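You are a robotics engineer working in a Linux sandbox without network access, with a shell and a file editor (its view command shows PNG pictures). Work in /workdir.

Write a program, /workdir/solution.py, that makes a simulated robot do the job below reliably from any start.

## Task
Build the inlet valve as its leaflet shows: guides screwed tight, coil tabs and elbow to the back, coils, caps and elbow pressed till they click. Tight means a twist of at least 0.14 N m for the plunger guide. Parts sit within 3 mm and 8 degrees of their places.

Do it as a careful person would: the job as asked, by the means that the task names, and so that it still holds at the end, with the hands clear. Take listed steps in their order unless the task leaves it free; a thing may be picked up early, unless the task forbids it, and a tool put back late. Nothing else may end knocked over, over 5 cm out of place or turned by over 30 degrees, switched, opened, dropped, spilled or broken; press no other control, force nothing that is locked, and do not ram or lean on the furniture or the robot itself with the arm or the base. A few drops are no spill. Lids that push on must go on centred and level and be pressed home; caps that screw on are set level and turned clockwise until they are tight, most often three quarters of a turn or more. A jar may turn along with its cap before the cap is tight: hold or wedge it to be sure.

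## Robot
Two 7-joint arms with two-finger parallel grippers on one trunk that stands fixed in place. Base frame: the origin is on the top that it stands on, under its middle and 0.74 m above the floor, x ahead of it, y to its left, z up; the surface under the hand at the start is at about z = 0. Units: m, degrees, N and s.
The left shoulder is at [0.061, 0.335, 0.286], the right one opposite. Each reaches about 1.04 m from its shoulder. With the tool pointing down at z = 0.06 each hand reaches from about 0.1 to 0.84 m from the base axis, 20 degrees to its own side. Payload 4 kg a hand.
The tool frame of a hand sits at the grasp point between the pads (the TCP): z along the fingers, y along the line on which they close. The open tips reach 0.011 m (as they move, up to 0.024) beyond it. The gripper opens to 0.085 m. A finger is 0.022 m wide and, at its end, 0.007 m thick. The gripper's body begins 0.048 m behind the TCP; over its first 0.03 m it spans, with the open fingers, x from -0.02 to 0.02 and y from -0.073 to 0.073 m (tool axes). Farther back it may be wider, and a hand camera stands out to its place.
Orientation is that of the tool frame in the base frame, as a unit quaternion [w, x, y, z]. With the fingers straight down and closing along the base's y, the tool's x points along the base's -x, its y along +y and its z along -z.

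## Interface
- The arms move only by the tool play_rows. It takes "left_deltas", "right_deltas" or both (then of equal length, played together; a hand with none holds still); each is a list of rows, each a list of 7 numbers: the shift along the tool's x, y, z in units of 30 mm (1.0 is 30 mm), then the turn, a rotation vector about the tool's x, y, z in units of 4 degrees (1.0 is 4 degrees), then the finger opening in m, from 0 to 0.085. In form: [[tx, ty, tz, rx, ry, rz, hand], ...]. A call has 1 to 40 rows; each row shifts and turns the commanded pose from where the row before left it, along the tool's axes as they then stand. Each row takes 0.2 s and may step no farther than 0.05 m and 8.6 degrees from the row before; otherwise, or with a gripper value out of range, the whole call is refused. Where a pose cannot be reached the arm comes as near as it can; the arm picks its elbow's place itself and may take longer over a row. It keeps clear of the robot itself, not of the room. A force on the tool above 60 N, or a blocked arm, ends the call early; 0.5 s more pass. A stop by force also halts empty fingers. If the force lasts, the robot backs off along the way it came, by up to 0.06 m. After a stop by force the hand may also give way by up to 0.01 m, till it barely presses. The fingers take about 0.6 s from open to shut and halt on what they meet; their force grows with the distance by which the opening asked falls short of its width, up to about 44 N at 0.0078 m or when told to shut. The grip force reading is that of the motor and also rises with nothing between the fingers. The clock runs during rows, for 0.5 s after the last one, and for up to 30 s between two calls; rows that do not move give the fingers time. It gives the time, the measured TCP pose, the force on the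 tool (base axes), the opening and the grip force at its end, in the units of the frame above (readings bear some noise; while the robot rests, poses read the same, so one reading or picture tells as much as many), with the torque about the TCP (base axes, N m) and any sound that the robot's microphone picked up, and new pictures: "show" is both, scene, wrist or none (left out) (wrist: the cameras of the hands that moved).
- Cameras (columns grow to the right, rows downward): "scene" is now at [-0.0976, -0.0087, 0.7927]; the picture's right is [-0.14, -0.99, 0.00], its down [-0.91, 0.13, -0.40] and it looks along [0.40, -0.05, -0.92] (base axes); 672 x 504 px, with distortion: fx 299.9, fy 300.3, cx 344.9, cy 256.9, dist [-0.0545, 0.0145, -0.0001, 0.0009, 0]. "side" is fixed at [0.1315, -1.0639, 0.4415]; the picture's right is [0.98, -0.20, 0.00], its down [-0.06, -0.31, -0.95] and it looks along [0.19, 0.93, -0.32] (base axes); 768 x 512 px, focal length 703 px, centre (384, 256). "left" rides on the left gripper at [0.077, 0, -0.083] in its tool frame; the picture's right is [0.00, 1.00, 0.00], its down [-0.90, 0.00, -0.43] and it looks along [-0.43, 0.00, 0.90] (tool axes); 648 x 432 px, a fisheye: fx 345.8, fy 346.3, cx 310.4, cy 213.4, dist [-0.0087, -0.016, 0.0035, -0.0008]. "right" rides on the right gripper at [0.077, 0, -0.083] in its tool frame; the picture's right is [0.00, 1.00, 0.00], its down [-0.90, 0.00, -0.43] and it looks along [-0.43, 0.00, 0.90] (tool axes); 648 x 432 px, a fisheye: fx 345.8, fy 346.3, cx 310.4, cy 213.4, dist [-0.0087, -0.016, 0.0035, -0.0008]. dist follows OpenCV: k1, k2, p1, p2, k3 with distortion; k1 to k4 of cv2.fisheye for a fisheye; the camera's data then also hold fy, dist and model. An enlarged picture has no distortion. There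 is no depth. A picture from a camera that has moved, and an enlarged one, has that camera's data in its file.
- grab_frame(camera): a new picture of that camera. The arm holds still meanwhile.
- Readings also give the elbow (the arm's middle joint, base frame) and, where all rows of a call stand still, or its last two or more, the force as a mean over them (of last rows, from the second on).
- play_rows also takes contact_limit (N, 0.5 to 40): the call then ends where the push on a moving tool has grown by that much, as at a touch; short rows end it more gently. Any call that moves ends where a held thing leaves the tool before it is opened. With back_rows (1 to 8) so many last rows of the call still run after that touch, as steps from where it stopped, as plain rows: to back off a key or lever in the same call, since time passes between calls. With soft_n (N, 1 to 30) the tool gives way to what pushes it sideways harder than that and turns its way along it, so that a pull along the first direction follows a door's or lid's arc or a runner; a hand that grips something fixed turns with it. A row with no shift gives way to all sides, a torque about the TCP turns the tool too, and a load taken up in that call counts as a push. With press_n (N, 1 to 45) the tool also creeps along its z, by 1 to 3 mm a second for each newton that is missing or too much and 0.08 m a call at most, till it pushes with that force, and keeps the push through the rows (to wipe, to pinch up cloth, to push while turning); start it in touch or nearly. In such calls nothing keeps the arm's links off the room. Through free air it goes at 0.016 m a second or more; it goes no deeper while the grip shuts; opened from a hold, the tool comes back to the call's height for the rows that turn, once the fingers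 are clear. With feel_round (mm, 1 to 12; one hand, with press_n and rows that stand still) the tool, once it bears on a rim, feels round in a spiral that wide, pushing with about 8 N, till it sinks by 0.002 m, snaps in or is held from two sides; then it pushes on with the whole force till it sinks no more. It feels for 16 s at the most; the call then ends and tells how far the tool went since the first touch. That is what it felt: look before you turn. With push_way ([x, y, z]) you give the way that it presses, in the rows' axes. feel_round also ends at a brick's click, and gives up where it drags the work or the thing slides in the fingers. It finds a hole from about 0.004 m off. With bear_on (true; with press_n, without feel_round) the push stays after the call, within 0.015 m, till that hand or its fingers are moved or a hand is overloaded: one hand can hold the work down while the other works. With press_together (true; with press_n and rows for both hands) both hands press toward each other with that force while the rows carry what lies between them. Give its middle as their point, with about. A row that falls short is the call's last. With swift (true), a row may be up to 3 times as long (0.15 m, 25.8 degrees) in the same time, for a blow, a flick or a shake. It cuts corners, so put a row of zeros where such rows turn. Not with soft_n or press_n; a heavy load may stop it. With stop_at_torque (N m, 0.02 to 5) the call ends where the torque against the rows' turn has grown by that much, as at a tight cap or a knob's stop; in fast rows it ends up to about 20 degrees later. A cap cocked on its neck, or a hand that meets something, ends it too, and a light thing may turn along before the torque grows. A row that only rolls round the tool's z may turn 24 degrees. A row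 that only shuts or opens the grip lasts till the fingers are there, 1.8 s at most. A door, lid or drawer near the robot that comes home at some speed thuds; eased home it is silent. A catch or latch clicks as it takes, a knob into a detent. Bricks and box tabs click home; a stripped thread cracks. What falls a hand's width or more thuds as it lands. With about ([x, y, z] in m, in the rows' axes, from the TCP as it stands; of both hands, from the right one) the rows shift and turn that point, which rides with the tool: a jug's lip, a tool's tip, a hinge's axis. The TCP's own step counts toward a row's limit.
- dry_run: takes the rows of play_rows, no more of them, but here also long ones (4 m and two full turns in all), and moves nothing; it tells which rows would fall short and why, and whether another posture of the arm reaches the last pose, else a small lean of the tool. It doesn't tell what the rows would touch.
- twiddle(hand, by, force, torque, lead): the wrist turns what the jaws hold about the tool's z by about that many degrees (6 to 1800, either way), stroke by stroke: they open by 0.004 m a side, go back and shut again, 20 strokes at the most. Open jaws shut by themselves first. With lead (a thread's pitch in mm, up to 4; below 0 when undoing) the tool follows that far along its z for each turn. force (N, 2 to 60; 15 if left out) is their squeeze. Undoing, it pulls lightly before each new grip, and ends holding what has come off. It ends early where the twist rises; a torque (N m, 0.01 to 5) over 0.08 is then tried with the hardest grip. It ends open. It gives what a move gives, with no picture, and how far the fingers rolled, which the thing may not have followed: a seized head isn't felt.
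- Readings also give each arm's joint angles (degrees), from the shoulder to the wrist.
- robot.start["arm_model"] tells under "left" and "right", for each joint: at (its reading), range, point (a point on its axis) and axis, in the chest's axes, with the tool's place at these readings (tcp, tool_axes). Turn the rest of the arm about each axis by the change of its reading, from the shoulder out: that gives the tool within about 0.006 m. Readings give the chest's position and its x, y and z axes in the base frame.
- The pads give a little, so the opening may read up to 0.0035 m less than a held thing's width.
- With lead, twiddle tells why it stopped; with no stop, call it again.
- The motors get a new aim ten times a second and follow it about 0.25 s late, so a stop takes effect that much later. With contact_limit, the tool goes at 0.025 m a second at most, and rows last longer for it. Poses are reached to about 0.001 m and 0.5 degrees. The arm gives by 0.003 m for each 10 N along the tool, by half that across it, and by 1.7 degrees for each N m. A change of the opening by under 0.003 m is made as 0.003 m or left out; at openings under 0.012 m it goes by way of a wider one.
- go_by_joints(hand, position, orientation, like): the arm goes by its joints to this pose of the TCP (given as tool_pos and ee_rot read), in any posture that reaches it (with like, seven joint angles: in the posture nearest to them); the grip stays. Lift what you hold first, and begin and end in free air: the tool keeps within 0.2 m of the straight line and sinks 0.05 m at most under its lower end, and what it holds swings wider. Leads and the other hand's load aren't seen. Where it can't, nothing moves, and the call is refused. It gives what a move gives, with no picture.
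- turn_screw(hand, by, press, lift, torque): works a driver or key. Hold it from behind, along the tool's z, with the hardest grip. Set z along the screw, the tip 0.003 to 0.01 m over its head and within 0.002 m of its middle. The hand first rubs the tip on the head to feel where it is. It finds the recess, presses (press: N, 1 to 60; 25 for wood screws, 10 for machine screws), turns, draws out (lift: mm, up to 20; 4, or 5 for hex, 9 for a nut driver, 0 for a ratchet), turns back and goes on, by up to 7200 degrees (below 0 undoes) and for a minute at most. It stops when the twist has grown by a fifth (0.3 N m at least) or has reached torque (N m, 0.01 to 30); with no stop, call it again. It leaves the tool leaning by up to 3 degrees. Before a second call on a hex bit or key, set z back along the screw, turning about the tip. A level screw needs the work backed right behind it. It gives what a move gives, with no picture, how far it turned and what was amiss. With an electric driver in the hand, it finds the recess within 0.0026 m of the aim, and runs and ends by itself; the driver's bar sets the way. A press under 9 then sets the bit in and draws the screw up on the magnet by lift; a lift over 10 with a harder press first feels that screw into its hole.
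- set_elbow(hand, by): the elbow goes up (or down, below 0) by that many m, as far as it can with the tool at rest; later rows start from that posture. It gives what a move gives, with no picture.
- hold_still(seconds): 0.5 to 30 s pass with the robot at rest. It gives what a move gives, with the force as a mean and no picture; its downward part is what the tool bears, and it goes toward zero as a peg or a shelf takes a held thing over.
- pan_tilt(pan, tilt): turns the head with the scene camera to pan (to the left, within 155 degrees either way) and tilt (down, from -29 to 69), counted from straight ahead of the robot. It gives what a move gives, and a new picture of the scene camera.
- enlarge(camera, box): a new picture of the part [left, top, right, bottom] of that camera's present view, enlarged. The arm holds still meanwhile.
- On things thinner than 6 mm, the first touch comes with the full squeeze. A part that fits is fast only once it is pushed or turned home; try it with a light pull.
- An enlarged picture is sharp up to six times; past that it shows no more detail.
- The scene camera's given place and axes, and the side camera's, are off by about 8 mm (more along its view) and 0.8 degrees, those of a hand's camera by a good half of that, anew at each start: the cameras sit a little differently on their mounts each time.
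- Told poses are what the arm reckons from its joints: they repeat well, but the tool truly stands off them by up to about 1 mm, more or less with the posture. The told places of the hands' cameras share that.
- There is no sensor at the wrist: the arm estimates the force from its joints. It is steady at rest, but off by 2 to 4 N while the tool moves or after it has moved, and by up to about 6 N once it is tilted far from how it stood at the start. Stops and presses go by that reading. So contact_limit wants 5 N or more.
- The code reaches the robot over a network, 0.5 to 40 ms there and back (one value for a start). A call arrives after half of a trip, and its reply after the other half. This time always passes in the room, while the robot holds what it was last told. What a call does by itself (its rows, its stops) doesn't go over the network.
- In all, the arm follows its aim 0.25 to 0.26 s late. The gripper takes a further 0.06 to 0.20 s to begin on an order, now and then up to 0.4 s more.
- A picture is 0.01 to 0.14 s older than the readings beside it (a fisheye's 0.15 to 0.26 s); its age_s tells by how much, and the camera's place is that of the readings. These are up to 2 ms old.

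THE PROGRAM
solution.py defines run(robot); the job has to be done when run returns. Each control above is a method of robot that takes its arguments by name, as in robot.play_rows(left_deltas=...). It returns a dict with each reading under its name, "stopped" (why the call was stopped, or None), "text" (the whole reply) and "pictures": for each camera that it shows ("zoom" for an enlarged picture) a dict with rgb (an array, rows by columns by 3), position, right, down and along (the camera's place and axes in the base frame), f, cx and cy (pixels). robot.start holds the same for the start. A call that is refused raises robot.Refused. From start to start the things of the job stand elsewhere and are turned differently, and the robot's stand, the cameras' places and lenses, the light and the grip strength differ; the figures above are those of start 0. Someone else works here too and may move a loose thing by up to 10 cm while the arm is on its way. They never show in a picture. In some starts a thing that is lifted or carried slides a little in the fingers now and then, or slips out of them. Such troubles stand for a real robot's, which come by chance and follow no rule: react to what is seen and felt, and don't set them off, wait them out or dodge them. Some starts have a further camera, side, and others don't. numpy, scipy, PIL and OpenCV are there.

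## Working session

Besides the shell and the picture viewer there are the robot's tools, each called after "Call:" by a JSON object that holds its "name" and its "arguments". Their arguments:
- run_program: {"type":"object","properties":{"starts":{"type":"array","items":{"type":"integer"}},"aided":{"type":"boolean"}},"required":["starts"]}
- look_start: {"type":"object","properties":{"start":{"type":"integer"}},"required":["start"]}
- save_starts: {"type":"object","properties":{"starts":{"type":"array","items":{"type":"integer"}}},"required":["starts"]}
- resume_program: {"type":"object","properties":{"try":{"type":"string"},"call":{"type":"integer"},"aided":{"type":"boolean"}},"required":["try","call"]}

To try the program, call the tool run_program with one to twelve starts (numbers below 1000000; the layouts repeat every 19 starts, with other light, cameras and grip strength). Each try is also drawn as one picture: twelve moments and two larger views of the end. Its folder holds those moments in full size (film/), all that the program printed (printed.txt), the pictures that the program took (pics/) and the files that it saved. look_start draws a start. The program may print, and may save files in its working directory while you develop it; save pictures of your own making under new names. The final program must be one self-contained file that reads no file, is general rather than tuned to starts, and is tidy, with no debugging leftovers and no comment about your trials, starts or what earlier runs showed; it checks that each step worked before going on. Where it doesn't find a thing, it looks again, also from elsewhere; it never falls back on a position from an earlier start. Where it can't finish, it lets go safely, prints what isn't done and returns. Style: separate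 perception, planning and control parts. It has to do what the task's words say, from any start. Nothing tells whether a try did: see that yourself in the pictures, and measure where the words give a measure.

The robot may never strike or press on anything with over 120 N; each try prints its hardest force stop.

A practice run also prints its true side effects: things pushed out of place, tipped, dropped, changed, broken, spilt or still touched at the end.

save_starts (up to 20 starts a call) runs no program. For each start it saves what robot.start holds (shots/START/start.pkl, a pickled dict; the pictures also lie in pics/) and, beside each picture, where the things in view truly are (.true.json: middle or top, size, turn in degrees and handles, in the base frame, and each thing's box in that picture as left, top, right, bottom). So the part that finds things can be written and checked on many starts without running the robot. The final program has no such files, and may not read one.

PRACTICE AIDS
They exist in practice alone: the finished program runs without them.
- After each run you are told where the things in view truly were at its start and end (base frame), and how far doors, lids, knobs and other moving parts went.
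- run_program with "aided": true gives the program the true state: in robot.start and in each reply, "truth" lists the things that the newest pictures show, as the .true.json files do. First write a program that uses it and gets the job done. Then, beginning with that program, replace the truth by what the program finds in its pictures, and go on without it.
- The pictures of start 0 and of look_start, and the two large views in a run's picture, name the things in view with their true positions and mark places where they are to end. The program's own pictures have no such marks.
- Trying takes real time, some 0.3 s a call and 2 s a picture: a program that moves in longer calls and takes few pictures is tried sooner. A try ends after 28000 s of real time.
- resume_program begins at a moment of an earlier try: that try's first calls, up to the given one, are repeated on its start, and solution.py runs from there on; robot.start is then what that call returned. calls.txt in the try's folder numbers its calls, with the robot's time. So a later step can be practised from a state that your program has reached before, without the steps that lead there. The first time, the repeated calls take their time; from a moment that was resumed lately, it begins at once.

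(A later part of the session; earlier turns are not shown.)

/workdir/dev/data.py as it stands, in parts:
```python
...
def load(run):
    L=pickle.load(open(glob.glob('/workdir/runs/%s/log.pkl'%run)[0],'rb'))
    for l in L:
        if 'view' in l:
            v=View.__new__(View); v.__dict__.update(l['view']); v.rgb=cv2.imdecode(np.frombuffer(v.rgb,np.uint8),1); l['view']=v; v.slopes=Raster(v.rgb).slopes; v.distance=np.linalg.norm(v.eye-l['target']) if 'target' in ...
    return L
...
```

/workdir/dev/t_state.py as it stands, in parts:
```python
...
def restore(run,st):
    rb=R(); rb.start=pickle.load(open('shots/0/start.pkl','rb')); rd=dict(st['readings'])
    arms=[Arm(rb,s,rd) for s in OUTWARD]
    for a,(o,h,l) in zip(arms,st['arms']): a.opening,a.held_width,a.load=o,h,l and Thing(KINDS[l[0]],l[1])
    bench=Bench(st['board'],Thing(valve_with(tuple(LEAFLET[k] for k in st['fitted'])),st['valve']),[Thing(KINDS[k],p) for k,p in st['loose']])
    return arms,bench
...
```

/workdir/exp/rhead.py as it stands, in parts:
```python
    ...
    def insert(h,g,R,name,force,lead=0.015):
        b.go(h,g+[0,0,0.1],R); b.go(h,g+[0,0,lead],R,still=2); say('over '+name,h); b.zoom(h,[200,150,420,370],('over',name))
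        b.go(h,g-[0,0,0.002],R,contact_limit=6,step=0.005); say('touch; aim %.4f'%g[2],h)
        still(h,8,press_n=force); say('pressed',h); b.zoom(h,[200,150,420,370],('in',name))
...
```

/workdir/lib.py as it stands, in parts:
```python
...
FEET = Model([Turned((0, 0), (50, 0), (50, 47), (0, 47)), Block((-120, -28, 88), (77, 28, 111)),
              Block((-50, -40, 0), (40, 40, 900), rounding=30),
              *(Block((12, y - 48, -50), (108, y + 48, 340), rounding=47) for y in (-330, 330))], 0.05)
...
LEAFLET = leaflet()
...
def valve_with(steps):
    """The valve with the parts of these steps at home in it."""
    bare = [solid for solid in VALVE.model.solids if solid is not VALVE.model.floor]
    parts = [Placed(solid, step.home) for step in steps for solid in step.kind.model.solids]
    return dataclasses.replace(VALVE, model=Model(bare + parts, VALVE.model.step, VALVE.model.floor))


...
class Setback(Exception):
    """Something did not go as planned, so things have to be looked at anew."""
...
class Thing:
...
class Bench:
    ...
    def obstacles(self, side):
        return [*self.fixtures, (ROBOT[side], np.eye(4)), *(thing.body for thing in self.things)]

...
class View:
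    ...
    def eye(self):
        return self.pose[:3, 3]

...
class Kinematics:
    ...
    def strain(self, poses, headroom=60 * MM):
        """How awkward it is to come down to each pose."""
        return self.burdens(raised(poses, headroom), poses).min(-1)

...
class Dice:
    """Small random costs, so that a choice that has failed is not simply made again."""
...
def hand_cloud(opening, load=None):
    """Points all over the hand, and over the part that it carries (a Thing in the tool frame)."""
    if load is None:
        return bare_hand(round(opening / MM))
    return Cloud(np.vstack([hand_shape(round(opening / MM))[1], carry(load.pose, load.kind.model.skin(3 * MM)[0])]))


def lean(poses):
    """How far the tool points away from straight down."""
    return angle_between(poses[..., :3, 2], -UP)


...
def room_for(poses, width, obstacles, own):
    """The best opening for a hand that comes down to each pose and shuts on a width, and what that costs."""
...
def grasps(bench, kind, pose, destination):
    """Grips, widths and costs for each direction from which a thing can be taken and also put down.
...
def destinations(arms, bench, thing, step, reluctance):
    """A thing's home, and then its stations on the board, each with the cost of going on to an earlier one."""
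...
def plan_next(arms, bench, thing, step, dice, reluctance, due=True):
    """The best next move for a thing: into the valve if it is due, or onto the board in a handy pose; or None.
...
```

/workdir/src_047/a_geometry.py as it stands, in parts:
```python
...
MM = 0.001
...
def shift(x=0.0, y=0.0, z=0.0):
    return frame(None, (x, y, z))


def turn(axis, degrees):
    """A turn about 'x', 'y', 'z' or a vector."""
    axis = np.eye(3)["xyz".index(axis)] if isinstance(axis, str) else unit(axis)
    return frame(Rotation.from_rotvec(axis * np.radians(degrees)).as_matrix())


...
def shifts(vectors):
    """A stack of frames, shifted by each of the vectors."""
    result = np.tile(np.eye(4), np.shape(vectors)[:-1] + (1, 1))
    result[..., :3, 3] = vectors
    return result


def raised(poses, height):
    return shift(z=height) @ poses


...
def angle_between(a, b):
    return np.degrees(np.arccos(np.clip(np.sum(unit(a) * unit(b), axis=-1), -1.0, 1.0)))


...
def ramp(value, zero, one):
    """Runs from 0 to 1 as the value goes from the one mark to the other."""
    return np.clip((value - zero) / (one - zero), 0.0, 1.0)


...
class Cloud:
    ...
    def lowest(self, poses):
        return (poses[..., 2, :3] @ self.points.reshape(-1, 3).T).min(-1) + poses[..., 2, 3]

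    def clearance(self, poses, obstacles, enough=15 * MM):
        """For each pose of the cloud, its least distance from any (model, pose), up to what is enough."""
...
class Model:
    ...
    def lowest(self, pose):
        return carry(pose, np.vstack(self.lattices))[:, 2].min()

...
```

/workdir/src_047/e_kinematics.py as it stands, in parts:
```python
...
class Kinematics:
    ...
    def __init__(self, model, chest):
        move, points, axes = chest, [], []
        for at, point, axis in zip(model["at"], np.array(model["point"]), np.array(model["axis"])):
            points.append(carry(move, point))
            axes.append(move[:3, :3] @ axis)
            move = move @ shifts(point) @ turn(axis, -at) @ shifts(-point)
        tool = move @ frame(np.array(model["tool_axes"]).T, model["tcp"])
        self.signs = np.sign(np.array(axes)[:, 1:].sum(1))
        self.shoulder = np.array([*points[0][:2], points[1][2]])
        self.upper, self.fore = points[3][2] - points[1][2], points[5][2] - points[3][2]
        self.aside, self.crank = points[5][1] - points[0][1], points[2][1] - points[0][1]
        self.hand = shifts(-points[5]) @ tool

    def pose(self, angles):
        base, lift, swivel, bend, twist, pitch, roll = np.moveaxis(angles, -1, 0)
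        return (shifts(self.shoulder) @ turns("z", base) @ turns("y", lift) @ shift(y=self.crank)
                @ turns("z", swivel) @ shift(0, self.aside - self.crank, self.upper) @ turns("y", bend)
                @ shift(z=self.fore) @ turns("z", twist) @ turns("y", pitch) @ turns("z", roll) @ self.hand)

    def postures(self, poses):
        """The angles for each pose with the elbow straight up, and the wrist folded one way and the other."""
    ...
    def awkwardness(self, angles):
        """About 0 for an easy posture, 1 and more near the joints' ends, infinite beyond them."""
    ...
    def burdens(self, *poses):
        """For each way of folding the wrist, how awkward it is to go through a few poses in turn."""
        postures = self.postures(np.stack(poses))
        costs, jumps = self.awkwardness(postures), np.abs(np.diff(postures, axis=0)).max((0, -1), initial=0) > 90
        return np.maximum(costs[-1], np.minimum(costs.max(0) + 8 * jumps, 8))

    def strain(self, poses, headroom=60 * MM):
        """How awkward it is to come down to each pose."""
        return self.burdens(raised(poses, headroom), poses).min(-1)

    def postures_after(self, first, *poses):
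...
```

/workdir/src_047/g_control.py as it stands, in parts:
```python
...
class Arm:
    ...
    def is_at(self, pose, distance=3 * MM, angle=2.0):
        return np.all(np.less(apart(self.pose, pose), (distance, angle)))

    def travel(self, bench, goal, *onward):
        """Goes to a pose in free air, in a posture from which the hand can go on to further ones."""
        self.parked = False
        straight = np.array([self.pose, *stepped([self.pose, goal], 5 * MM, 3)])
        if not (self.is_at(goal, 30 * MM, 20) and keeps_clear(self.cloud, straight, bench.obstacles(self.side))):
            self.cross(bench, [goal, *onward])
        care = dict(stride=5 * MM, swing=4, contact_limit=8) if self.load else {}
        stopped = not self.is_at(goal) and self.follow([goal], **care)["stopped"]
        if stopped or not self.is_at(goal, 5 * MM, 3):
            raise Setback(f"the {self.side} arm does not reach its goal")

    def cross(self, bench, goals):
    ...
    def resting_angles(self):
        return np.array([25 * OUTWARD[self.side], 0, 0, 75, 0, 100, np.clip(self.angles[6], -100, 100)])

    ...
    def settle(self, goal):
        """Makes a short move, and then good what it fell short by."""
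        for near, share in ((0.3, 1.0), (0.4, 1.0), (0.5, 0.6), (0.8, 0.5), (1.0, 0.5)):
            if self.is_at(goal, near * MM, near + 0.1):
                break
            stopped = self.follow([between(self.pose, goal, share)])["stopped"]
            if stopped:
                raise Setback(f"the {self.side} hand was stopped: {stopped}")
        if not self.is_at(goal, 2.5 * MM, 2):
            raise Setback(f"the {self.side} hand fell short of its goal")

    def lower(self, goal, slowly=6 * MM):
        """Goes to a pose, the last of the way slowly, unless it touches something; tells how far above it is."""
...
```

```bash
cd /workdir && cat src/b_world.py src/j_job.py && sed -n 1,110p src/i_handling.py && cat dev/t_state.py dev/t_wall.py dev/x_reach.py dev/res.py
```

```text
# ======================================================================================
# World model: where things are thought to be
# ======================================================================================

class Setback(Exception):
    """Something did not go as planned, so things have to be looked at anew."""


@dataclasses.dataclass(eq=False)
class Thing:
    kind: Kind
    pose: np.ndarray
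    support: float = 0.0        # the share of its edges that the pictures bore out
    score: float = 0.0          # all that spoke for it, as an area
    share: float = 0.0          # that as a share of all that could have

    @property
    def merit(self):
        return self.score * self.support * (1.2 if self.tilt < 1 else 1.0)

    @property
    def credible(self):
        return self.support > 0.25 and self.share > 0.15

    @property
    def borne_out(self):
        """For a thing that was fitted to several views at once. Chance marks seldom look like a standing one."""
        if self.tilt < 1:
            return self.support > 0.29 and self.support + self.share > 0.45 and self.share > self.kind.least_share / 2
        return self.support > 0.35 and self.support + self.share > 0.58 and self.share > self.kind.least_share

    @property
    def sure(self):
        return self.support > 0.5 and self.share > 0.33

    def clashes(self, other):
        """Whether the two would take up the same room."""
        if np.linalg.norm(self.middle - other.middle) > self.radius + other.radius:
            return False
        small, large = sorted((self, other), key=lambda thing: thing.radius)
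        points, normals, _ = small.kind.model.skin(2 * MM)
        layers = carry(inverse(large.pose) @ small.pose, np.stack([points, points - 1.2 * MM * unit(normals)]))
        return (np.mean(large.kind.model.distance(layers).min(0) < -0.5 * MM) > 0.08
                or np.linalg.norm(self.middle - other.middle) < small.radius / 2)

    @property
    def body(self):
        return self.kind.model, self.pose

    @property
    def middle(self):
        return carry(self.pose, self.kind.model.bounds[0])

    @property
    def radius(self):
        return self.kind.model.bounds[1]

    @property
    def tilt(self):
        return angle_between(self.pose[:3, 2], UP)


@dataclasses.dataclass(eq=False)
class Bench:
    """What is known of the board, the valve and the loose things round it."""

    board: np.ndarray
    valve: Thing = None
    loose: list = dataclasses.field(default_factory=list)
    shunned: list = dataclasses.field(default_factory=list)     # spots where a part could not be put down

    @property
    def fixed(self):
        return [Thing(kind, self.board @ place) for kind, place in HOLDERS] + [self.valve] * (self.valve is not None)

    @property
    def things(self):
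        return self.loose + self.fixed

    def without(self, *things):
        return dataclasses.replace(self, loose=[thing for thing in self.loose if thing not in things])

    def neighbours(self, thing):
        """The other loose things with the rough gap to each, the nearest first."""
        return sorted(((np.linalg.norm(other.middle - thing.middle) - other.radius - thing.radius, other)
                       for other in self.without(thing).loose), key=lambda pair: pair[0])

    def ground(self, points):
        """The height of the table, the board or the valve's plate under each point, edges aside."""
        height = np.zeros(points.shape[:-1])
        levels = [(self.board, BOARD_HALF, BOARD_TOP)]
        if self.valve:
            levels.append((self.valve.pose, PLATE_HALF, PLATE_TOP))
        for pose, half, top in levels:
            over = np.all(np.abs(carry(inverse(pose), points)[..., :2]) <= half - 2.5 * MM, axis=-1)
            height[over] = pose[2, 3] + top
        return height

    def gap_under(self, kind, pose):
        points = carry(pose, np.vstack([kind.model.skin(2 * MM)[0], *kind.model.lattices]))
        return np.min(points[:, 2] - self.ground(points))

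    @property
    def fixtures(self):
        return [(BOARD, self.board), (ROOM, self.board)]

    def obstacles(self, side):
        return [*self.fixtures, (ROBOT[side], np.eye(4)), *(thing.body for thing in self.things)]

    def blinds(self, target, size):
        """The things that are near enough to hide a target, other than the target itself."""
        return [thing.body for thing in self.things
                if size / 4 < np.linalg.norm(thing.middle - target) < size + thing.radius + 50 * MM]


# ======================================================================================
# The job: the leaflet's steps in their order, each checked before the next
# ======================================================================================

class Job:
    ATTEMPTS = 8

    def __init__(self, robot):
        self.scout = Scout(robot)
        self.fitter = Fitter(self.scout)
        self.begun, self.done = set(), set()

    def persist(self, action, *arguments):
        """Repeats an action after each setback, with the hands cleared in between."""
        for attempt in range(self.ATTEMPTS):
            self.scout.dice.unrest = min(0.6 * attempt, 2.0)
            try:
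                if attempt and self.scout.bench:
                    self.fitter.clear_hands()
                return action(attempt, *arguments)
            except (Setback, ValueError, cv2.error) as setback:     # a blank picture may upset a fit
                print(f"Setback: {setback}.")
        raise Setback("too many setbacks")

    def run(self):
        self.persist(lambda attempt: self.scout.get_bearings())
        for step in LEAFLET + [step for step in LEAFLET if not covered(step, LEAFLET)]:
            self.persist(self.do, step)
            for doubted in self.scout.doubted:
                self.persist(self.do, doubted)

    def do(self, attempt, step):
        """Does what a step still needs."""
        scout, fitter = self.scout, self.fitter
        misfit = scout.review(step) if step in self.begun else None
        if step in self.done:
            if misfit and misfit.at_home:
                return
            if not attempt:
                raise Setback(f"the {step} seems to have left its home")
            self.done.remove(step)
            scout.forget_sounds()
        if step not in scout.fitted:
            self.bring(step, attempt)
            scout.set_fitted([*scout.fitted, step])
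        elif not step.fastening and not misfit.at_home:
            fitter.press(step, (8, 15))
        if not step.kind.round:
            self.align(step)
        if step.fastening == "click":
            fitter.press(step, (18, 30, 45, 55))
            if not scout.heard_click() and attempt < 2:
                raise Setback(f"the {step} did not click")
        elif step.fastening == "screw":
            fitter.screw_home(step)
            fitter.tighten(step)
        misfit = scout.review(step)
        if not misfit or not misfit.at_home:
            raise Setback(f"the {step} is not at home")
        self.done.add(step)

    def align(self, step):
        for _ in range(4):
            misfit = self.scout.review(step)
            if misfit is None:
                raise Setback(f"the {step} is not in its place")
            if abs(misfit.turned) < 3:
                return
            self.fitter.turn_true(step, misfit)
        raise Setback(f"the {step} does not come to face the back")

    def bring(self, step, attempt):
        """Finds a part, moves it until it is handy, and sets it in."""
        scout, fitter = self.scout, self.fitter
        for moves in range(6):
            thing = self.find(step, attempt)
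            plan = plan_next(scout.arms, scout.bench, thing, step, scout.dice, 2 + moves)
            if plan is None and attempt:
                thing, plan = self.plan_room(thing)
                if plan is None:
                    fitter.drag(thing)
            if plan is None:
                raise Setback(f"there was no way to take the {thing.kind.name}")
            fitter.take(plan, thing)
            if plan.final:
                self.begun.add(step)
                return fitter.set_in(plan, step)
            fitter.put_down(plan)
            scout.dice.unrest += 0.3 * moves
        raise Setback(f"the {step.kind.name} cannot be made handy")

    def plan_room(self, crowded):
        """A neighbour of a thing that cannot be taken, and the plan that moves it aside."""
        scout = self.scout
        for gap, thing in scout.bench.neighbours(crowded):
            step = next(step for step in LEAFLET if step.kind is thing.kind)
            plan = gap < 30 * MM and plan_next(scout.arms, scout.bench, thing, step, scout.dice, 2, due=False)
            if plan:
                return thing, plan
        return crowded, None

    def find(self, step, attempt):
        """A part for the step, freshly seen from close by."""
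        scout, kind = self.scout, step.kind
        near = self.fitter.last_place
        for count in range(4):
            known = [thing for thing in scout.bench.loose if thing.kind is kind]
            if known:
                thing = known[-1 - attempt % len(known)]
                near = thing.middle
                found = [other for other in scout.inspect(thing) if other.kind is kind]
                if found:
                    return min(found, key=lambda other: np.linalg.norm(other.middle - near))
            scout.search(kind, near, count)
        raise Setback(f"no {kind.name} is to be seen")

    def withdraw(self, attempt):
        self.fitter.clear_hands()
        self.scout.use(None)

    def finish(self):
        with contextlib.suppress(Setback):
            if self.scout.bench:
                self.persist(self.withdraw)
        missing = [str(step) for step in LEAFLET if step not in self.done]
        print("Not done: " + ", ".join(missing) if missing else "The valve is built.")


def run(robot):
    job = Job(robot)
    try:
        job.run()
    except Setback as setback:
        print(f"Giving up: {setback}.")
    finally:
        job.finish()


# ======================================================================================
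# Control, part 3: handling the parts
# ======================================================================================

class Fitter:
    """Takes parts, puts them down, sets them in and fastens them. Each method checks its own work."""

    def __init__(self, scout):
        self.scout = scout
        self.last_place = None  # where a part was last handled

    @property
    def bench(self):
        return self.scout.bench

    def take(self, plan, original):
        arm, thing = self.scout.use(plan.arm), plan.thing
        self.last_place = thing.middle
        tool = thing.pose @ plan.grip
        top = carry(thing.pose, np.vstack(thing.kind.model.lattices))[:, 2].max()
        height = max(top + 8 * MM - hand_cloud(plan.opening).lowest(tool), 25 * MM)
        arm.grip(plan.opening)
        arm.travel(self.bench, raised(tool, height), tool)
        view = arm.picture(self.bench, thing.middle, thing.radius + 20 * MM)
        view = view.behind(*self.bench.blinds(thing.middle, thing.radius))
        seen = fit_thing(thing, [view], (3, 2, 1), SLIDING)
        if seen.support < max(0.22, 0.5 * thing.support) or np.linalg.norm(seen.middle - thing.middle) > 4 * MM:
            raise Setback(f"the {thing.kind.name} is not where it was")
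        tool = seen.pose @ plan.grip
        arm.settle(raised(tool, height))
        if arm.lower(tool) > 2.5 * MM:
            raise Setback(f"the hand met something on its way down to the {thing.kind.name}")
        short = move_between(arm.pose, tool)[:3] * (1, 0, 1)
        width = arm.grip(plan.width - (5.5 * MM if thing.kind.delicate else 9 * MM))
        self.bench.loose.remove(original)
        if not -4.5 * MM < width - plan.width < 1.5 * MM:
            arm.let_go(plan.opening)
            raise Setback(f"the fingers did not shut well on the {thing.kind.name}")
        arm.load, arm.held_width = Thing(thing.kind, shifts(short) @ inverse(plan.grip)), plan.width
        if arm.rise(height)["stopped"]:
            raise Setback(f"the {thing.kind.name} did not come up")

    def drag(self, thing):
        """Draws a thing into the open, with the finger tips resting lightly on it."""
        arm, tool, way = plan_drag(self.scout.arms, self.bench, thing, self.scout.dice)
        self.last_place = thing.middle + way
        self.scout.use(arm).grip(0)
        arm.travel(self.bench, raised(tool, 25 * MM), tool)
        arm.settle(raised(tool, 25 * MM))
        if arm.lower(raised(tool, 2 * MM)) > 2 * MM:
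            raise Setback(f"the hand met something on its way down to the {thing.kind.name}")
        low = raised(tool, -5 * ARM_GIVE)
        arm.follow([low, shifts(0.8 * way) @ low, shifts(way) @ raised(tool, MM)], 2.5 * MM, contact_limit=15)
        arm.rise(30 * MM)

    def track_load(self, arm, view):
        load = follow_load(arm.load, view)
        if load is None:
            raise Setback(f"the {arm.load.kind.name} cannot be made out in the fingers")
        arm.load = load

    def hover(self, plan, goal_for, height, sight):
        """Brings the load over its goal, as pictures show both; returns the tool pose for the goal.

        goal_for() is the load's goal by the latest knowledge, and sight(view) adds to that.
        """
        arm = plan.arm
        tool = goal_for() @ inverse(arm.load.pose)
        for _ in range(4):
            arm.travel(self.bench, raised(tool, height), tool)
            middle = carry(arm.pose, arm.load.middle)
            view = arm.picture(self.bench, middle - height / 2 * UP, 45 * MM + height / 3)
            self.track_load(arm, view)
            sight(view.behind((arm.load.kind.model, arm.pose @ arm.load.pose)))
            tool = goal_for() @ inverse(arm.load.pose)
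            slid = np.linalg.norm(carry(plan.grip, arm.load.middle) - arm.load.kind.model.bounds[0])
            gap = hand_cloud(plan.width).clearance(tool[None], self.bench.obstacles(arm.side))[0]
            if slid > 13 * MM or gap < -1.5 * MM:
                raise Setback(f"the {arm.load.kind.name} has slid too far in the fingers")
            if arm.is_at(raised(tool, height), 3 * MM, 3):
                arm.settle(raised(tool, height))
                return tool
        raise Setback(f"the {arm.load.kind.name} does not keep still in the fingers")

    def put_down(self, plan):
        arm, kind = plan.arm, plan.thing.kind
        resting = Thing(kind, plan.goal)

        def check_spot(view):
            for thing in glimpse(view, self.bench):
                if thing.sure and np.linalg.norm(thing.middle - resting.middle) < thing.radius + resting.radius + 0.01:
                    self.scout.note([thing])
                    raise Setback(f"something lies where the {kind.name} was to go")

        tool = self.hover(plan, lambda: plan.goal, 25 * MM, check_spot)
        self.last_place = resting.middle
        if arm.lower(raised(tool, -0.5 * MM)) > 9 * MM:
            self.bench.shunned.append(resting.middle)
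            raise Setback(f"the {kind.name} met something on its way down")
        arm.let_go(plan.release)
        arm.rise(2 * resting.radius)
        self.bench.loose.append(resting)

    def set_in(self, plan, step):
        arm, spun = plan.arm, inverse(self.bench.valve.pose) @ plan.goal
        self.last_place = plan.goal[:3, 3]
        self.scout.forget_sounds()
        for _ in range(3):
import sys; sys.path.insert(0,'dev')
from data import *
import lib
class R: pass
def restore(run,st):
    rb=R(); rb.start=pickle.load(open('shots/0/start.pkl','rb')); rd=dict(st['readings'])
    arms=[Arm(rb,s,rd) for s in OUTWARD]
    for a,(o,h,l) in zip(arms,st['arms']): a.opening,a.held_width,a.load=o,h,l and Thing(KINDS[l[0]],l[1])
    bench=Bench(st['board'],Thing(valve_with(tuple(LEAFLET[k] for k in st['fitted'])),st['valve']),[Thing(KINDS[k],p) for k,p in st['loose']])
    return arms,bench
if __name__=='__main__':
  for run in sys.argv[1:]:
    for st in pickle.load(open('runs/%s/states.pkl'%run,'rb')):
        if 'no way to its' not in st['m']: continue
        arms,bench=restore(run,st); side,goal=st['goal']; arm=arms[side=='right']; K=arm.kinematics
        print(run,st['n'],side,arm.angles.round(),arm.pose[:3,3],'goal',goal[:3,3],K.postures(goal).round(),K.awkwardness(K.postures(goal)))
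        kc=lib.keeps_clear
        def kc2(cloud,poses,obs,room=.012):
            r=kc(cloud,poses,obs,room)
            if not r: print('     blocked',[(g[[0,-1]].round(4),g.min().round(4),g.argmin(),len(g)) for g in (cloud.clearance(poses,[o]) for o in obs)])
            return r
        lib.keeps_clear=kc2
        for floor in (.135,.22):
            print('  floor',floor,K.postures(raised(goal,max(0,floor-arm.cloud.lowest(goal)))).round())
            w=next(routes(arm,bench,[goal],floor,True,.003),None); print('  ->',w and np.round(w))
        lib.keeps_clear=kc
"""parts that have rolled against something: is there a plan?  t_wall.py seed count"""
import sys; sys.path.insert(0,'dev')
from t_state import *
st=pickle.load(open('runs/041_start318/states.pkl','rb'))[3]
arms,bench=restore(None,st)
RESTS={'coil':[(0,0),(90,75),(90,-105)],'cap':[(0,0),(90,0)],'elbow':[(90,90),(90,-90)],'screen':[(0,0),(118,0),(60,0)],'guide':[(106,0)],'diaphragm':[(0,0),(108,0),(108,0)],'plunger':[(90,0)]}
for a in arms: a.readings[a.side+'_joint angles']=a.resting_angles()*a.kinematics.signs
def case(seed):
    rng=np.random.default_rng(seed)
    i=rng.integers(len(LEAFLET)); step=LEAFLET[i]; K=step.kind
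    bench.valve.kind=valve_with(tuple(LEAFLET[:i])); R=RESTS[K.name.split()[-1]]; tilt,spin=R[rng.integers(len(R))]
    pts0=K.model.skin(2*MM)[0]; bodies=[(BOARD,bench.board)]+[t.body for t in bench.fixed]
    on_plate=seed%3==0
    while True:
        x,y=(bench.valve.pose[:2,3]+rng.uniform(-.065,.065,2)) if on_plate else (rng.uniform(.14,.48),rng.uniform(-.45,.3))
        p=turn('z',rng.uniform(0,360))@turn('y',tilt)@turn('z',spin)@shifts(-K.model.bounds[0]); p=shift(x,y)@p
        level=bench.ground(np.array([[x,y,0]]))[0]; p=raised(p,level-K.model.lowest(p)); pts=carry(p,pts0); high=pts[pts[:,2]>level+.006]
        g=min(m.distance(carry(inverse(q),pts)).min() for m,q in bodies); g2=min(m.distance(carry(inverse(q),high)).min() for m,q in bodies)
        if g>-.0005 and (on_plate or g2<.003): break
    th=Thing(K,p); bench.loose=[th]
    return th,step,'%4d %-10s %3d %.3f %.3f z %.0f'%(seed,K.name.replace(' ','_'),tilt,x,y,level*1e3)
if __name__=='__main__':
  for seed in (map(int,sys.argv[2:]) if sys.argv[1]=='-' else range(int(sys.argv[1]),int(sys.argv[1])+int(sys.argv[2]))):
    th,step,s=case(seed); t0=time.time()
    pl=plan_next(arms,bench,th,step,Dice(),2)
    print(s,'NONE' if pl is None else 'cost %.1f width %.0f'%(pl.cost,pl.width*1e3),'%.0fs'%(time.time()-t0),flush=True)


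# ---- why the arm falls short ----
FIRST, LAST = 7, 8
Job.ATTEMPTS = 3
old_travel = Arm.travel
def travel2(arm, bench, goal, *onward):
    try: return old_travel(arm, bench, goal, *onward)
    except Setback as e:
        if 'does not reach' in str(e):
            say('  SHORT', arm.side, 'goal', mm(goal[:3, 3]), 'x', goal[:3, 0].round(2), 'z', goal[:3, 2].round(2), 'off', mv(goal, arm.pose), 'J', arm.angles.round(), 'want', arm.kinematics.postures(goal).round())
            say('  TEXT', arm.readings['text'][:900])
            r = arm.robot.dry_run(**arm.rows(arm.moves([goal], 10 * MM, 4)))
            say('  DRY', r['text'])
        raise
Arm.travel = travel2


# ---- resume helper ----
FIRST, LAST = 6, 8
def resumed(job):
    sc = job.scout; sc.fitted = tuple(LEAFLET[:FIRST]); job.done.update(sc.fitted); job.begun.update(sc.fitted); NOW['job'] = job
    fv, cal = G['find_valve'], G['calibrate']
    G['find_valve'] = lambda v, k, *a: fv(v, valve_with(sc.fitted), *a)
    def cal2(views, valve):
        r = cal(views, valve)
        if r: r[1].kind = valve_with(sc.fitted)
        return r
    G['calibrate'] = cal2
    for arm in sc.arms: arm.opening = float(arm.reading('width'))
    job.persist(lambda attempt: sc.get_bearings())
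    for step in LEAFLET[FIRST:LAST]: job.persist(job.do, step)
Job.run = resumed
logged_run = run
def run(robot):
    say(list(robot.start), list(robot.start['pictures']))
    for camera in ('left', 'right', 'scene'):
        if camera not in robot.start['pictures']:
            robot.start['pictures'][camera] = robot.grab_frame(camera=camera)['pictures'][camera]
    logged_run(robot)
```

```bash
cd /workdir && cp -r src src_047b 2>/dev/null; grep -n "^def apart" -A8 src/a_geometry.py; grep -n "^def ramp" -A5 src/a_geometry.py; grep -n "^def angle_between" -A5 src/a_geometry.py
python3 - <<'E'
import sys; sys.path.insert(0,'dev')
def sub(f,a,b):
    s=open(f).read(); assert s.count(a)==1,(f,a,s.count(a)); open(f,'w').write(s.replace(a,b))
sub('src/e_kinematics.py','''        self.hand = shifts(-points[5]) @ tool
''','''        self.hand = shifts(-points[5]) @ tool
        self.missed = []        # tool poses that the arm has fallen short of
''')
sub('src/e_kinematics.py','''        """How awkward it is to come down to each pose."""
        return self.burdens(raised(poses, headroom), poses).min(-1)
''','''        """How awkward it is to come down to each pose, the more so if it is like one that was missed."""
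        costs = self.burdens(raised(poses, headroom), poses).min(-1)
        for missed in self.missed:
            near = np.linalg.norm((poses - missed)[..., :2, 3], axis=-1) < 40 * MM
            costs = costs + 3 * near * ramp(angle_between(poses[..., :3, :3], missed[:3, :3]).max(-1), 50, 10)
        return costs
''')
sub('src/g_control.py','''        if stopped or not self.is_at(goal, 5 * MM, 3):
            raise Setback(f"the {self.side} arm does not reach its goal")
''','''        if stopped:
            raise Setback(f"the {self.side} arm was stopped near its goal: {stopped}")
        if not self.is_at(goal, 5 * MM, 3):
            self.kinematics.missed.append(goal)
            raise Setback(f"the {self.side} arm does not reach its goal")
''')
E
sh build.sh
cat > dev/t_368.py <<'E'
import sys; sys.path.insert(0,'dev')
from t_state import *
st=pickle.load(open('runs/041_start318/states.pkl','rb'))[3]
arms,bench=restore(None,st)
for a in arms: a.readings[a.side+'_joint angles']=a.resting_angles()*a.kinematics.signs
seed=int(sys.argv[1]); rng=np.random.default_rng(seed)
bench.board=shift(0.341-bench.board[0,3],-0.08-bench.board[1,3])@bench.board
bench.valve=Thing(valve_with(tuple(LEAFLET[:7])),shift(0.271-bench.valve.pose[0,3],-0.08-bench.valve.pose[1,3])@bench.valve.pose)
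step=LEAFLET[7]; K=step.kind
p=shift(.1521+rng.normal()*.001*(seed>0),-.3423+rng.normal()*.001*(seed>0))@turn('z',-49+rng.normal()*2*(seed>0)); p=raised(p,-K.model.lowest(p)); th=Thing(K,p); bench.loose=[th]
arms[0].parked=True
dice=Dice()
for attempt in range(5):
    dice.unrest=min(.6*attempt,2); t0=time.time()
    pl=plan_next(arms,bench,th,step,dice,2)
    if pl is None: print(seed,'NONE'); break
    tool=pl.thing.pose@pl.grip; A=pl.arm.kinematics.postures(tool)
    print(seed,attempt,K.name,pl.arm.side,'final',pl.final,'cost %.1f'%pl.cost,'lean %.0f'%lean(tool),'x',tool[:3,0].round(2),'z',tool[:3,2].round(2),'foot %.0f'%(1e3*hand_cloud(pl.opening).clearance(tool[None],[(FEET,np.eye(4))],.1)[0]),A[pl.arm.kinematics.awkwardness(A).argmin()].round(),'%.0fs'%(time.time()-t0),flush=True)
    pl.arm.kinematics.missed.append(raised(tool,.04))
E
nproc; for s in 0 1 2; do timeout 200 python3 dev/t_368.py $s > /tmp/t368_$s.txt 2>&1 & done; wait; cat /tmp/t368_*.txt
```

```text
102:def apart(a, b):
103-    """The distance and the angle in degrees between two frames."""
104-    move = move_between(a, b)
105-    return np.linalg.norm(move[:3]), np.degrees(np.linalg.norm(move[3:]))
106-
107-
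108-def between(a, b, share):
109-    """The frame that lies a share of the straight way from a to b."""
110-    return a @ small_move(move_between(a, b) * share)
113:def ramp(value, zero, one):
114-    """Runs from 0 to 1 as the value goes from the one mark to the other."""
115-    return np.clip((value - zero) / (one - zero), 0.0, 1.0)
116-
117-
118-def spaced(low, high, step):
63:def angle_between(a, b):
64-    return np.degrees(np.arccos(np.clip(np.sum(unit(a) * unit(b), axis=-1), -1.0, 1.0)))
65-
66-
67-def wrapped(degrees):
68-    return (degrees + 180.0) % 360.0 - 180.0
2715 solution.py
2
0 0 red coil right final False cost 3.8 lean 40 x [ 0.64 -0.43 -0.64] z [-0.53  0.36 -0.77] foot 22 [-26.  46.  -0. 136.   8.  39.  -0.] 2s
0 1 red coil right final False cost 7.1 lean 40 x [ 0.64 -0.43 -0.64] z [-0.53  0.36 -0.77] foot 22 [-26.  46.  -0. 136.   8.  39.  -0.] 3s
0 2 red coil right final False cost 10.5 lean 40 x [ 0.64 -0.43 -0.64] z [-0.53  0.36 -0.77] foot 23 [-26.  45.  -0. 136.   8.  40.  -0.] 2s
0 3 red coil right final False cost 13.1 lean 40 x [ 0.64 -0.43 -0.64] z [-0.53  0.36 -0.77] foot 23 [-26.  45.  -0. 136.   8.  40.  -0.] 2s
0 4 red coil right final False cost 15.9 lean 40 x [ 0.34 -0.69 -0.64] z [-0.28  0.58 -0.77] foot 14 [-48.  45.  -0. 140.  18.  36.  -2.] 3s
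1 0 red coil right final False cost 3.8 lean 40 x [ 0.64 -0.42 -0.64] z [-0.54  0.35 -0.77] foot 22 [-26.  46.  -0. 136.   8.  39.  -0.] 2s
1 1 red coil right final False cost 7.1 lean 40 x [ 0.64 -0.42 -0.64] z [-0.54  0.35 -0.77] foot 22 [-26.  46.  -0. 136.   8.  39.  -0.] 3s
1 2 red coil right final False cost 10.5 lean 40 x [ 0.64 -0.42 -0.64] z [-0.54  0.35 -0.77] foot 24 [-26.  45.  -0. 135.   8.  40.  -0.] 2s
1 3 red coil right final False cost 13.1 lean 40 x [ 0.64 -0.42 -0.64] z [-0.54  0.35 -0.77] foot 24 [-26.  45.  -0. 135.   8.  40.  -0.] 3s
1 4 red coil right final False cost 15.9 lean 40 x [ 0.34 -0.68 -0.64] z [-0.29  0.57 -0.77] foot 14 [-47.  45.  -0. 140.  18.  36.  -2.] 2s
2 0 red coil right final False cost 3.9 lean 40 x [ 0.63 -0.44 -0.64] z [-0.53  0.37 -0.77] foot 22 [-27.  46.  -0. 136.   8.  39.  -0.] 2s
2 1 red coil right final False cost 7.2 lean 40 x [ 0.63 -0.44 -0.64] z [-0.53  0.37 -0.77] foot 22 [-27.  46.  -0. 136.   8.  39.  -0.] 2s
2 2 red coil right final False cost 10.5 lean 40 x [ 0.63 -0.44 -0.64] z [-0.53  0.37 -0.77] foot 23 [-27.  45.  -0. 136.   8.  40.  -0.] 2s
2 3 red coil right final False cost 13.1 lean 40 x [ 0.63 -0.44 -0.64] z [-0.53  0.37 -0.77] foot 23 [-27.  45.  -0. 136.   8.  40.  -0.] 2s
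2 4 red coil right final False cost 17.6 lean 40 x [ 0.63 -0.44 -0.64] z [-0.53  0.37 -0.77] foot 22 [-27.  46.  -0. 136.   8.  39.  -0.] 3s
```

```bash
cd /workdir && sed -n 725,775p runs/047_start368/calls.txt | cut -c1-260; grep -n "does not reach" src/*.py
```

```text
725 1406.2 s play_rows
726 1407.6 s play_rows
727 1408.7 s play_rows
728 1410.2 s play_rows
729 1412.7 s go_by_joints
730 1412.7 s enlarge
731 1415.2 s go_by_joints
732 1417.3 s go_by_joints
733 1417.3 s enlarge
734 1420.8 s go_by_joints
735 1420.8 s enlarge
736 1422.6 s go_by_joints
737 1424.3 s go_by_joints
738 1424.3 s enlarge
739 1429.0 s play_rows
740 1431.7 s play_rows
741 1433.3 s play_rows
742 1436.2 s play_rows
743 1437.0 s play_rows
744 1440.1 s play_rows
745 1445.1 s go_by_joints
746 1446.7 s go_by_joints
747 1448.2 s go_by_joints
748 1448.2 s enlarge
749 1449.9 s go_by_joints
750 1451.6 s go_by_joints
751 1451.6 s enlarge
752 1455.3 s play_rows
753 1458.0 s play_rows
754 1458.7 s play_rows
755 1460.5 s play_rows
756 1463.2 s go_by_joints
757 1465.0 s go_by_joints
758 1465.0 s enlarge
759 1467.0 s go_by_joints
760 1468.9 s go_by_joints
761 1468.9 s enlarge
762 1472.7 s play_rows
763 1475.6 s play_rows
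764 1476.3 s play_rows
765 1477.8 s play_rows
766 1479.1 s go_by_joints
767 1479.1 s enlarge
768 1481.3 s go_by_joints
769 1483.4 s go_by_joints
770 1483.4 s enlarge
771 1487.1 s play_rows
772 1489.1 s go_by_joints
773 1491.2 s play_rows
774 1494.4 s play_rows
775 1497.9 s go_by_joints
src/g_control.py:100:            raise Setback(f"the {self.side} arm does not reach its goal")
```

```bash
cd /workdir && cat > dev/t_368b.py <<'E'
import sys; sys.path.insert(0,'dev')
from t_state import *
st=pickle.load(open('runs/041_start318/states.pkl','rb'))[3]
arms,bench=restore(None,st)
for a in arms: a.readings[a.side+'_joint angles']=a.resting_angles()*a.kinematics.signs
bench.board=shift(0.341-bench.board[0,3],-0.08-bench.board[1,3])@bench.board
bench.valve=Thing(valve_with(tuple(LEAFLET[:7])),shift(0.271-bench.valve.pose[0,3],-0.08-bench.valve.pose[1,3])@bench.valve.pose)
step=LEAFLET[7]; K=step.kind
p=shift(.1521,-.3423)@turn('z',-49); p=raised(p,-K.model.lowest(p)); th=Thing(K,p); bench.loose=[]
out=[]
for i,d in enumerate(destinations(arms,bench,th,step,2)):
    g,w,c=grasps(bench,K,p,d)
    if not len(g): print('dest',i,'none'); continue
    for arm in arms:
        picks=p@g; s=arm.kinematics.strain(picks)
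        for k in np.flatnonzero(np.isfinite(s)):
            o,e=room_for(picks[[k]],w[k],bench.obstacles(arm.side),[(K.model,p)])
            if np.isfinite(e[0]):
                t=picks[k]; A=arm.kinematics.postures(t)
                print('dest',i,arm.side,'c %.1f s %.1f e %.1f'%(c[k],s[k],e[0]),'w %.0f'%(w[k]*1e3),'lean %.0f'%lean(t),'x',t[:3,0].round(2),'z',t[:3,2].round(2),'p',(t[:3,3]*1e3).round(),'foot %.0f'%(1e3*hand_cloud(o[0]).clearance(t[None],[(FEET,np.eye(4))],.1)[0]),A[arm.kinematics.awkwardness(A).argmin()].round())
                out.append((arm.side,t))
pickle.dump(out,open('/tmp/cands.pkl','wb'))
E
python3 dev/t_368b.py 2>&1 | cut -c1-220 | head -70; ls runs/047_start368 runs/047_start368/film; cat runs/047_start368/printed.txt
```

```text
dest 1 right c 1.7 s 3.0 e 1.2 w 32 lean 40 x [ 0.34 -0.69 -0.64] z [-0.28  0.58 -0.77] p [ 156. -351.   34.] foot 14 [-48.  45.  -0. 140.  18.  36.  -2.]
dest 1 right c 1.0 s 0.2 e 0.5 w 32 lean 40 x [ 0.64 -0.43 -0.64] z [-0.53  0.36 -0.77] p [ 159. -347.   29.] foot 22 [-26.  46.  -0. 136.   8.  39.  -0.]
dest 1 right c 1.7 s 0.2 e 0.0 w 32 lean 40 x [ 0.64 -0.43 -0.64] z [-0.53  0.36 -0.77] p [ 160. -348.   34.] foot 23 [-26.  45.  -0. 136.   8.  40.  -0.]
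dest 1 right c 2.7 s 8.0 e 1.2 w 32 lean 40 x [-0.34  0.69  0.64] z [-0.28  0.58 -0.77] p [ 156. -351.   34.] foot 14 [ -48.   45.   -0.  140. -162.  -36.   -2.]
dest 2 right c 3.2 s 2.7 e 1.4 w 32 lean 40 x [ 0.34 -0.69 -0.64] z [-0.28  0.58 -0.77] p [ 159. -357.   35.] foot 15 [-48.  44.  -0. 139.  17.  37.  -1.]
dest 2 right c 4.7 s 2.5 e 0.0 w 32 lean 40 x [ 0.34 -0.69 -0.64] z [-0.28  0.58 -0.77] p [ 159. -356.   41.] foot 15 [-48.  43.  -0. 139.  17.  38.  -1.]
dest 2 right c 2.1 s 0.8 e 0.0 w 32 lean 40 x [ 0.5  -0.58 -0.64] z [-0.42  0.49 -0.77] p [ 159. -350.   37.] foot 17 [-37.  44.  -0. 137.  12.  39.  -0.]
dest 2 right c 3.2 s 0.1 e 0.4 w 32 lean 40 x [ 0.64 -0.43 -0.64] z [-0.53  0.36 -0.77] p [ 165. -351.   35.] foot 30 [-26.  44.  -0. 134.   7.  41.   0.]
dest 2 right c 4.7 s 0.1 e 0.0 w 32 lean 40 x [ 0.64 -0.43 -0.64] z [-0.53  0.36 -0.77] p [ 165. -351.   41.] foot 29 [-26.  43.  -0. 135.   7.  42.   0.]
dest 2 right c 3.3 s 1.9 e 1.7 w 32 lean 30 x [ 0.72 -0.48 -0.5 ] z [-0.41  0.28 -0.87] p [ 164. -350.   33.] foot 30 [-25.  38.  -0. 143.   9.  29.  -0.]
dest 2 right c 4.0 s 1.8 e 0.0 w 32 lean 30 x [ 0.72 -0.48 -0.5 ] z [-0.41  0.28 -0.87] p [ 165. -351.   38.] foot 31 [-25.  37.  -0. 142.   9.  30.   0.]
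dest 2 right c 4.2 s 8.0 e 1.4 w 32 lean 40 x [-0.34  0.69  0.64] z [-0.28  0.58 -0.77] p [ 159. -357.   35.] foot 15 [ -48.   44.   -0.  139. -163.  -37.   -1.]
dest 2 right c 5.7 s 8.0 e 0.0 w 32 lean 40 x [-0.34  0.69  0.64] z [-0.28  0.58 -0.77] p [ 159. -356.   41.] foot 15 [ -48.   43.   -0.  139. -163.  -38.   -1.]
runs/047_start368:
calls.txt
film
film.png
pics
printed.txt
solution.py

runs/047_start368/film:
00_0s.png
01_46s.png
02_82s.png
03_167s.png
04_277s.png
05_385s.png
06_588s.png
07_766s.png
08_964s.png
09_1189s.png
10_1403s.png
11_1653s.png
Setback: the guide did not come up.
Setback: the right arm does not reach its goal.
Setback: the right arm does not reach its goal.
Setback: the right arm does not reach its goal.
Setback: the right arm does not reach its goal.
Setback: the right arm does not reach its goal.
Setback: the right arm does not reach its goal.
Setback: the right arm does not reach its goal.
Setback: the right arm does not reach its goal.
Giving up: too many setbacks.
Not done: red coil (red seat), blue coil (blue seat), screen (red inlet), screen (blue inlet), red cap (red inlet), blue cap (blue inlet)
```

```bash
cd /workdir && diff -r src src_047 ; ls runs | tail -4; sed -n 1,12p runs/048_start368/calls.txt; cat dev/rec.py | head -60
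```

```text
diff -r src/e_kinematics.py src_047/e_kinematics.py
22d21
<         self.missed = []        # tool poses that the arm has fallen short of
70,75c69,70
<         """How awkward it is to come down to each pose, the more so if it is like one that was missed."""
<         costs = self.burdens(raised(poses, headroom), poses).min(-1)
<         for missed in self.missed:
<             near = np.linalg.norm((poses - missed)[..., :2, 3], axis=-1) < 40 * MM
<             costs = costs + 3 * near * ramp(angle_between(poses[..., :3, :3], missed[:3, :3]).max(-1), 50, 10)
<         return costs
---
>         """How awkward it is to come down to each pose."""
>         return self.burdens(raised(poses, headroom), poses).min(-1)
diff -r src/g_control.py src_047/g_control.py
96,99c96
<         if stopped:
<             raise Setback(f"the {self.side} arm was stopped near its goal: {stopped}")
<         if not self.is_at(goal, 5 * MM, 3):
<             self.kinematics.missed.append(goal)
---
>         if stopped or not self.is_at(goal, 5 * MM, 3):
047_start373
047_start375
047_start376
048_start368
1 3.0 s go_by_joints
2 6.5 s go_by_joints
3 8.9 s go_by_joints
4 11.0 s go_by_joints
5 13.2 s go_by_joints
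6 13.2 s enlarge
7 15.6 s go_by_joints
8 15.6 s enlarge
9 18.4 s go_by_joints
10 21.0 s go_by_joints
11 21.0 s enlarge
12 23.8 s go_by_joints


# ---- development only ----
import pickle, time, traceback, resource
np.set_printoptions(precision=2, suppress=True, linewidth=200)
ELB = []
KINDS = LOOSE_KINDS[:6] + [h[0] for h in HOLDERS[:2]] + LOOSE_KINDS[6:]
LOG, TXT, NOW = [], open('log.txt', 'w'), dict(t=0.0, n=0, truth=None)
def say(*a): print('%6.1f %4.0f' % (NOW['t'], time.process_time()), *a, file=TXT, flush=True)
def mm(x): return np.round(np.array(x) * 1000, 1)
def mv(a, b): return (move_between(a, b) * [1e3, 1e3, 1e3, 57.3, 57.3, 57.3]).round(1)
def tell(t): return 'None' if t is None else '%s@%s tilt %.0f hd %.0f sup %.2f sh %.2f' % (t.kind.name, mm(t.middle), t.tilt, heading(t.pose), t.support, t.share)
def wrap(owner, name, after=None, before=None):
    old = owner[name] if isinstance(owner, dict) else getattr(owner, name)
    def new(*a, **k):
        if before: before(*a, **k)
        r = old(*a, **k)
        if after: after(r, *a, **k)
        return r
    owner.__setitem__(name, new) if isinstance(owner, dict) else setattr(owner, name, new)
def on_call(r, arm, control, **k):
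    NOW['t'] = r.get('t', NOW['t']); NOW['n'] += 1; NOW['truth'] = r.get('truth', NOW['truth'])
    opts = {a: b for a, b in k.items() if a not in ('left_deltas', 'right_deltas', 'hand', 'push_way', 'box', 'camera', 'position', 'orientation', 'like')}
    if abs(arm.angles[2]) > 35 and abs(arm.angles[1]) > 15 and opts: say('  SWIVEL', arm.side, control, arm.angles.round(), mm(arm.reading('elbow')))
    if control == 'go_by_joints' and not r.get('stopped') and not r.get('heard'):
        e = arm.reading("joint angles") - k['like']
        if np.abs(e).max() > 10 and abs(k['like'][1]) > 8: say('  HOPERR', arm.side, e.round(), np.round(k['like']))
        return
    if control == 'dry_run':
        NOW['n'] -= 0
        if r.get(arm.side + ' hand would fall short'): say('  dry', str(r.get(arm.side + ' hand would fall short')).split('(row')[-1][:28], 'J')
    elif control == 'set_elbow': pass
    elif opts or r.get('stopped') or r.get('heard') or control == 'go_by_joints':
        say('  #%d' % NOW['n'], arm.side[0], control, opts, mm(arm.pose[:3, 3]), 'F', arm.reading('ft_force'), 'Tz', arm.reading('wrist_torque')[2], 'w', mm(arm.reading('width')), 'g', arm.reading('grasp_force'), 'STOP ' + r['stopped'][:70] if r.get('stopped') else '', 'HEARD %s' % r['heard'] if r.get('heard') else '', 'rolled %s' % r['fingers rolled'] if 'fingers rolled' in r else '')
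def on_picture(view, arm, bench, target, radius):
    v = dict(view.__dict__); v['rgb'] = cv2.imencode('.jpg', np.ascontiguousarray(view.rgb), [1, 95, cv2.IMWRITE_JPEG_SAMPLING_FACTOR, 0x111111])[1].tobytes(); v['blinds'] = []; del v['slopes']
    view.index = len(LOG)
    LOG.append(dict(side=arm.side, view=v, truth=arm.readings.get('truth'), gap=arm.gap, target=target, board=bench.board, valve=bench.valve and bench.valve.pose, t=NOW['t'], fitted=[LEAFLET.index(s) for s in NOW['job'].scout.fitted], load=arm.load and (KINDS.index(arm.load.kind), arm.load.pose), fits=[]))
def mark(views, *things):
    for v in views: LOG[v.index]['fits'] += [(KINDS.index(t.kind), t.pose) for t in things if t]
    return 'v%s' % [v.index for v in views]
def true_near(t):
    T = [x for x in NOW['truth'] or [] if t.kind.name.split()[-1] in x['name'] and x['name'] != 'plunger guide' * (t.kind is PLUNGER)]
    x = min(T, key=lambda x: np.linalg.norm(t.middle - x['centre']), default=None)
    return '' if x is None else 'TRUE %s tilt %s yaw %s' % (mm(x['centre']), x['tilt'], x['yaw'])
G = globals()
wrap(Arm, 'call', on_call); wrap(Arm, 'picture', on_picture)
wrap(Arm, 'grip', lambda r, arm, o: say('  grip', mm(o), '->', mm(r), 'g', arm.reading('grasp_force'), 'F', arm.reading('ft_force'), 'Tz', arm.reading('wrist_torque')[2], 'dT %.2f' % (NOW['tz'] - arm.reading('wrist_torque')[2])), lambda arm, o: NOW.update(tz=arm.reading('wrist_torque')[2]))
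wrap(Job, 'run', before=lambda job: NOW.update(job=job))
wrap(Job, 'do', before=lambda job, a, step: say('=== DO', step, 'attempt', a, 'call', NOW['n'], 'MB', resource.getrusage(0).ru_maxrss // 1000))
def on_setback(e, m):
    say('!!! SETBACK', m, 'call', NOW['n'])
    b = NOW['job'].scout.bench
    if b: STATES.append(dict(m=m, n=NOW['n'], board=b.board, valve=b.valve and b.valve.pose, fitted=[LEAFLET.index(s) for s in NOW['job'].scout.fitted], loose=[(KINDS.index(t.kind), t.pose) for t in b.loose], readings={k: v for k, v in NOW['job'].scout.arms[0].readings.items() if k != 'pictures'}, goal=NOW.get('goal'), arms=[(a.opening, a.held_width, a.load and (KINDS.index(a.load.kind), a.load.pose)) for a in NOW['job'].scout.arms]))
STATES = []
wrap(Setback, '__init__', before=on_setback)
wrap(Arm, 'travel', before=lambda arm, b, g, *a: NOW.update(goal=(arm.side, g)))
wrap(G, 'calibrate', lambda r, views, v: say('calibrate', r and mv(np.eye(4), r[0]), r and tell(r[1])))
wrap(G, 'study', lambda r, views, b, e: say('study', mark(views, *best_of(r)), '; '.join(tell(t) for t in best_of(r))))
wrap(G, 'glimpse', lambda r, view, b: mark([view], *r))
```

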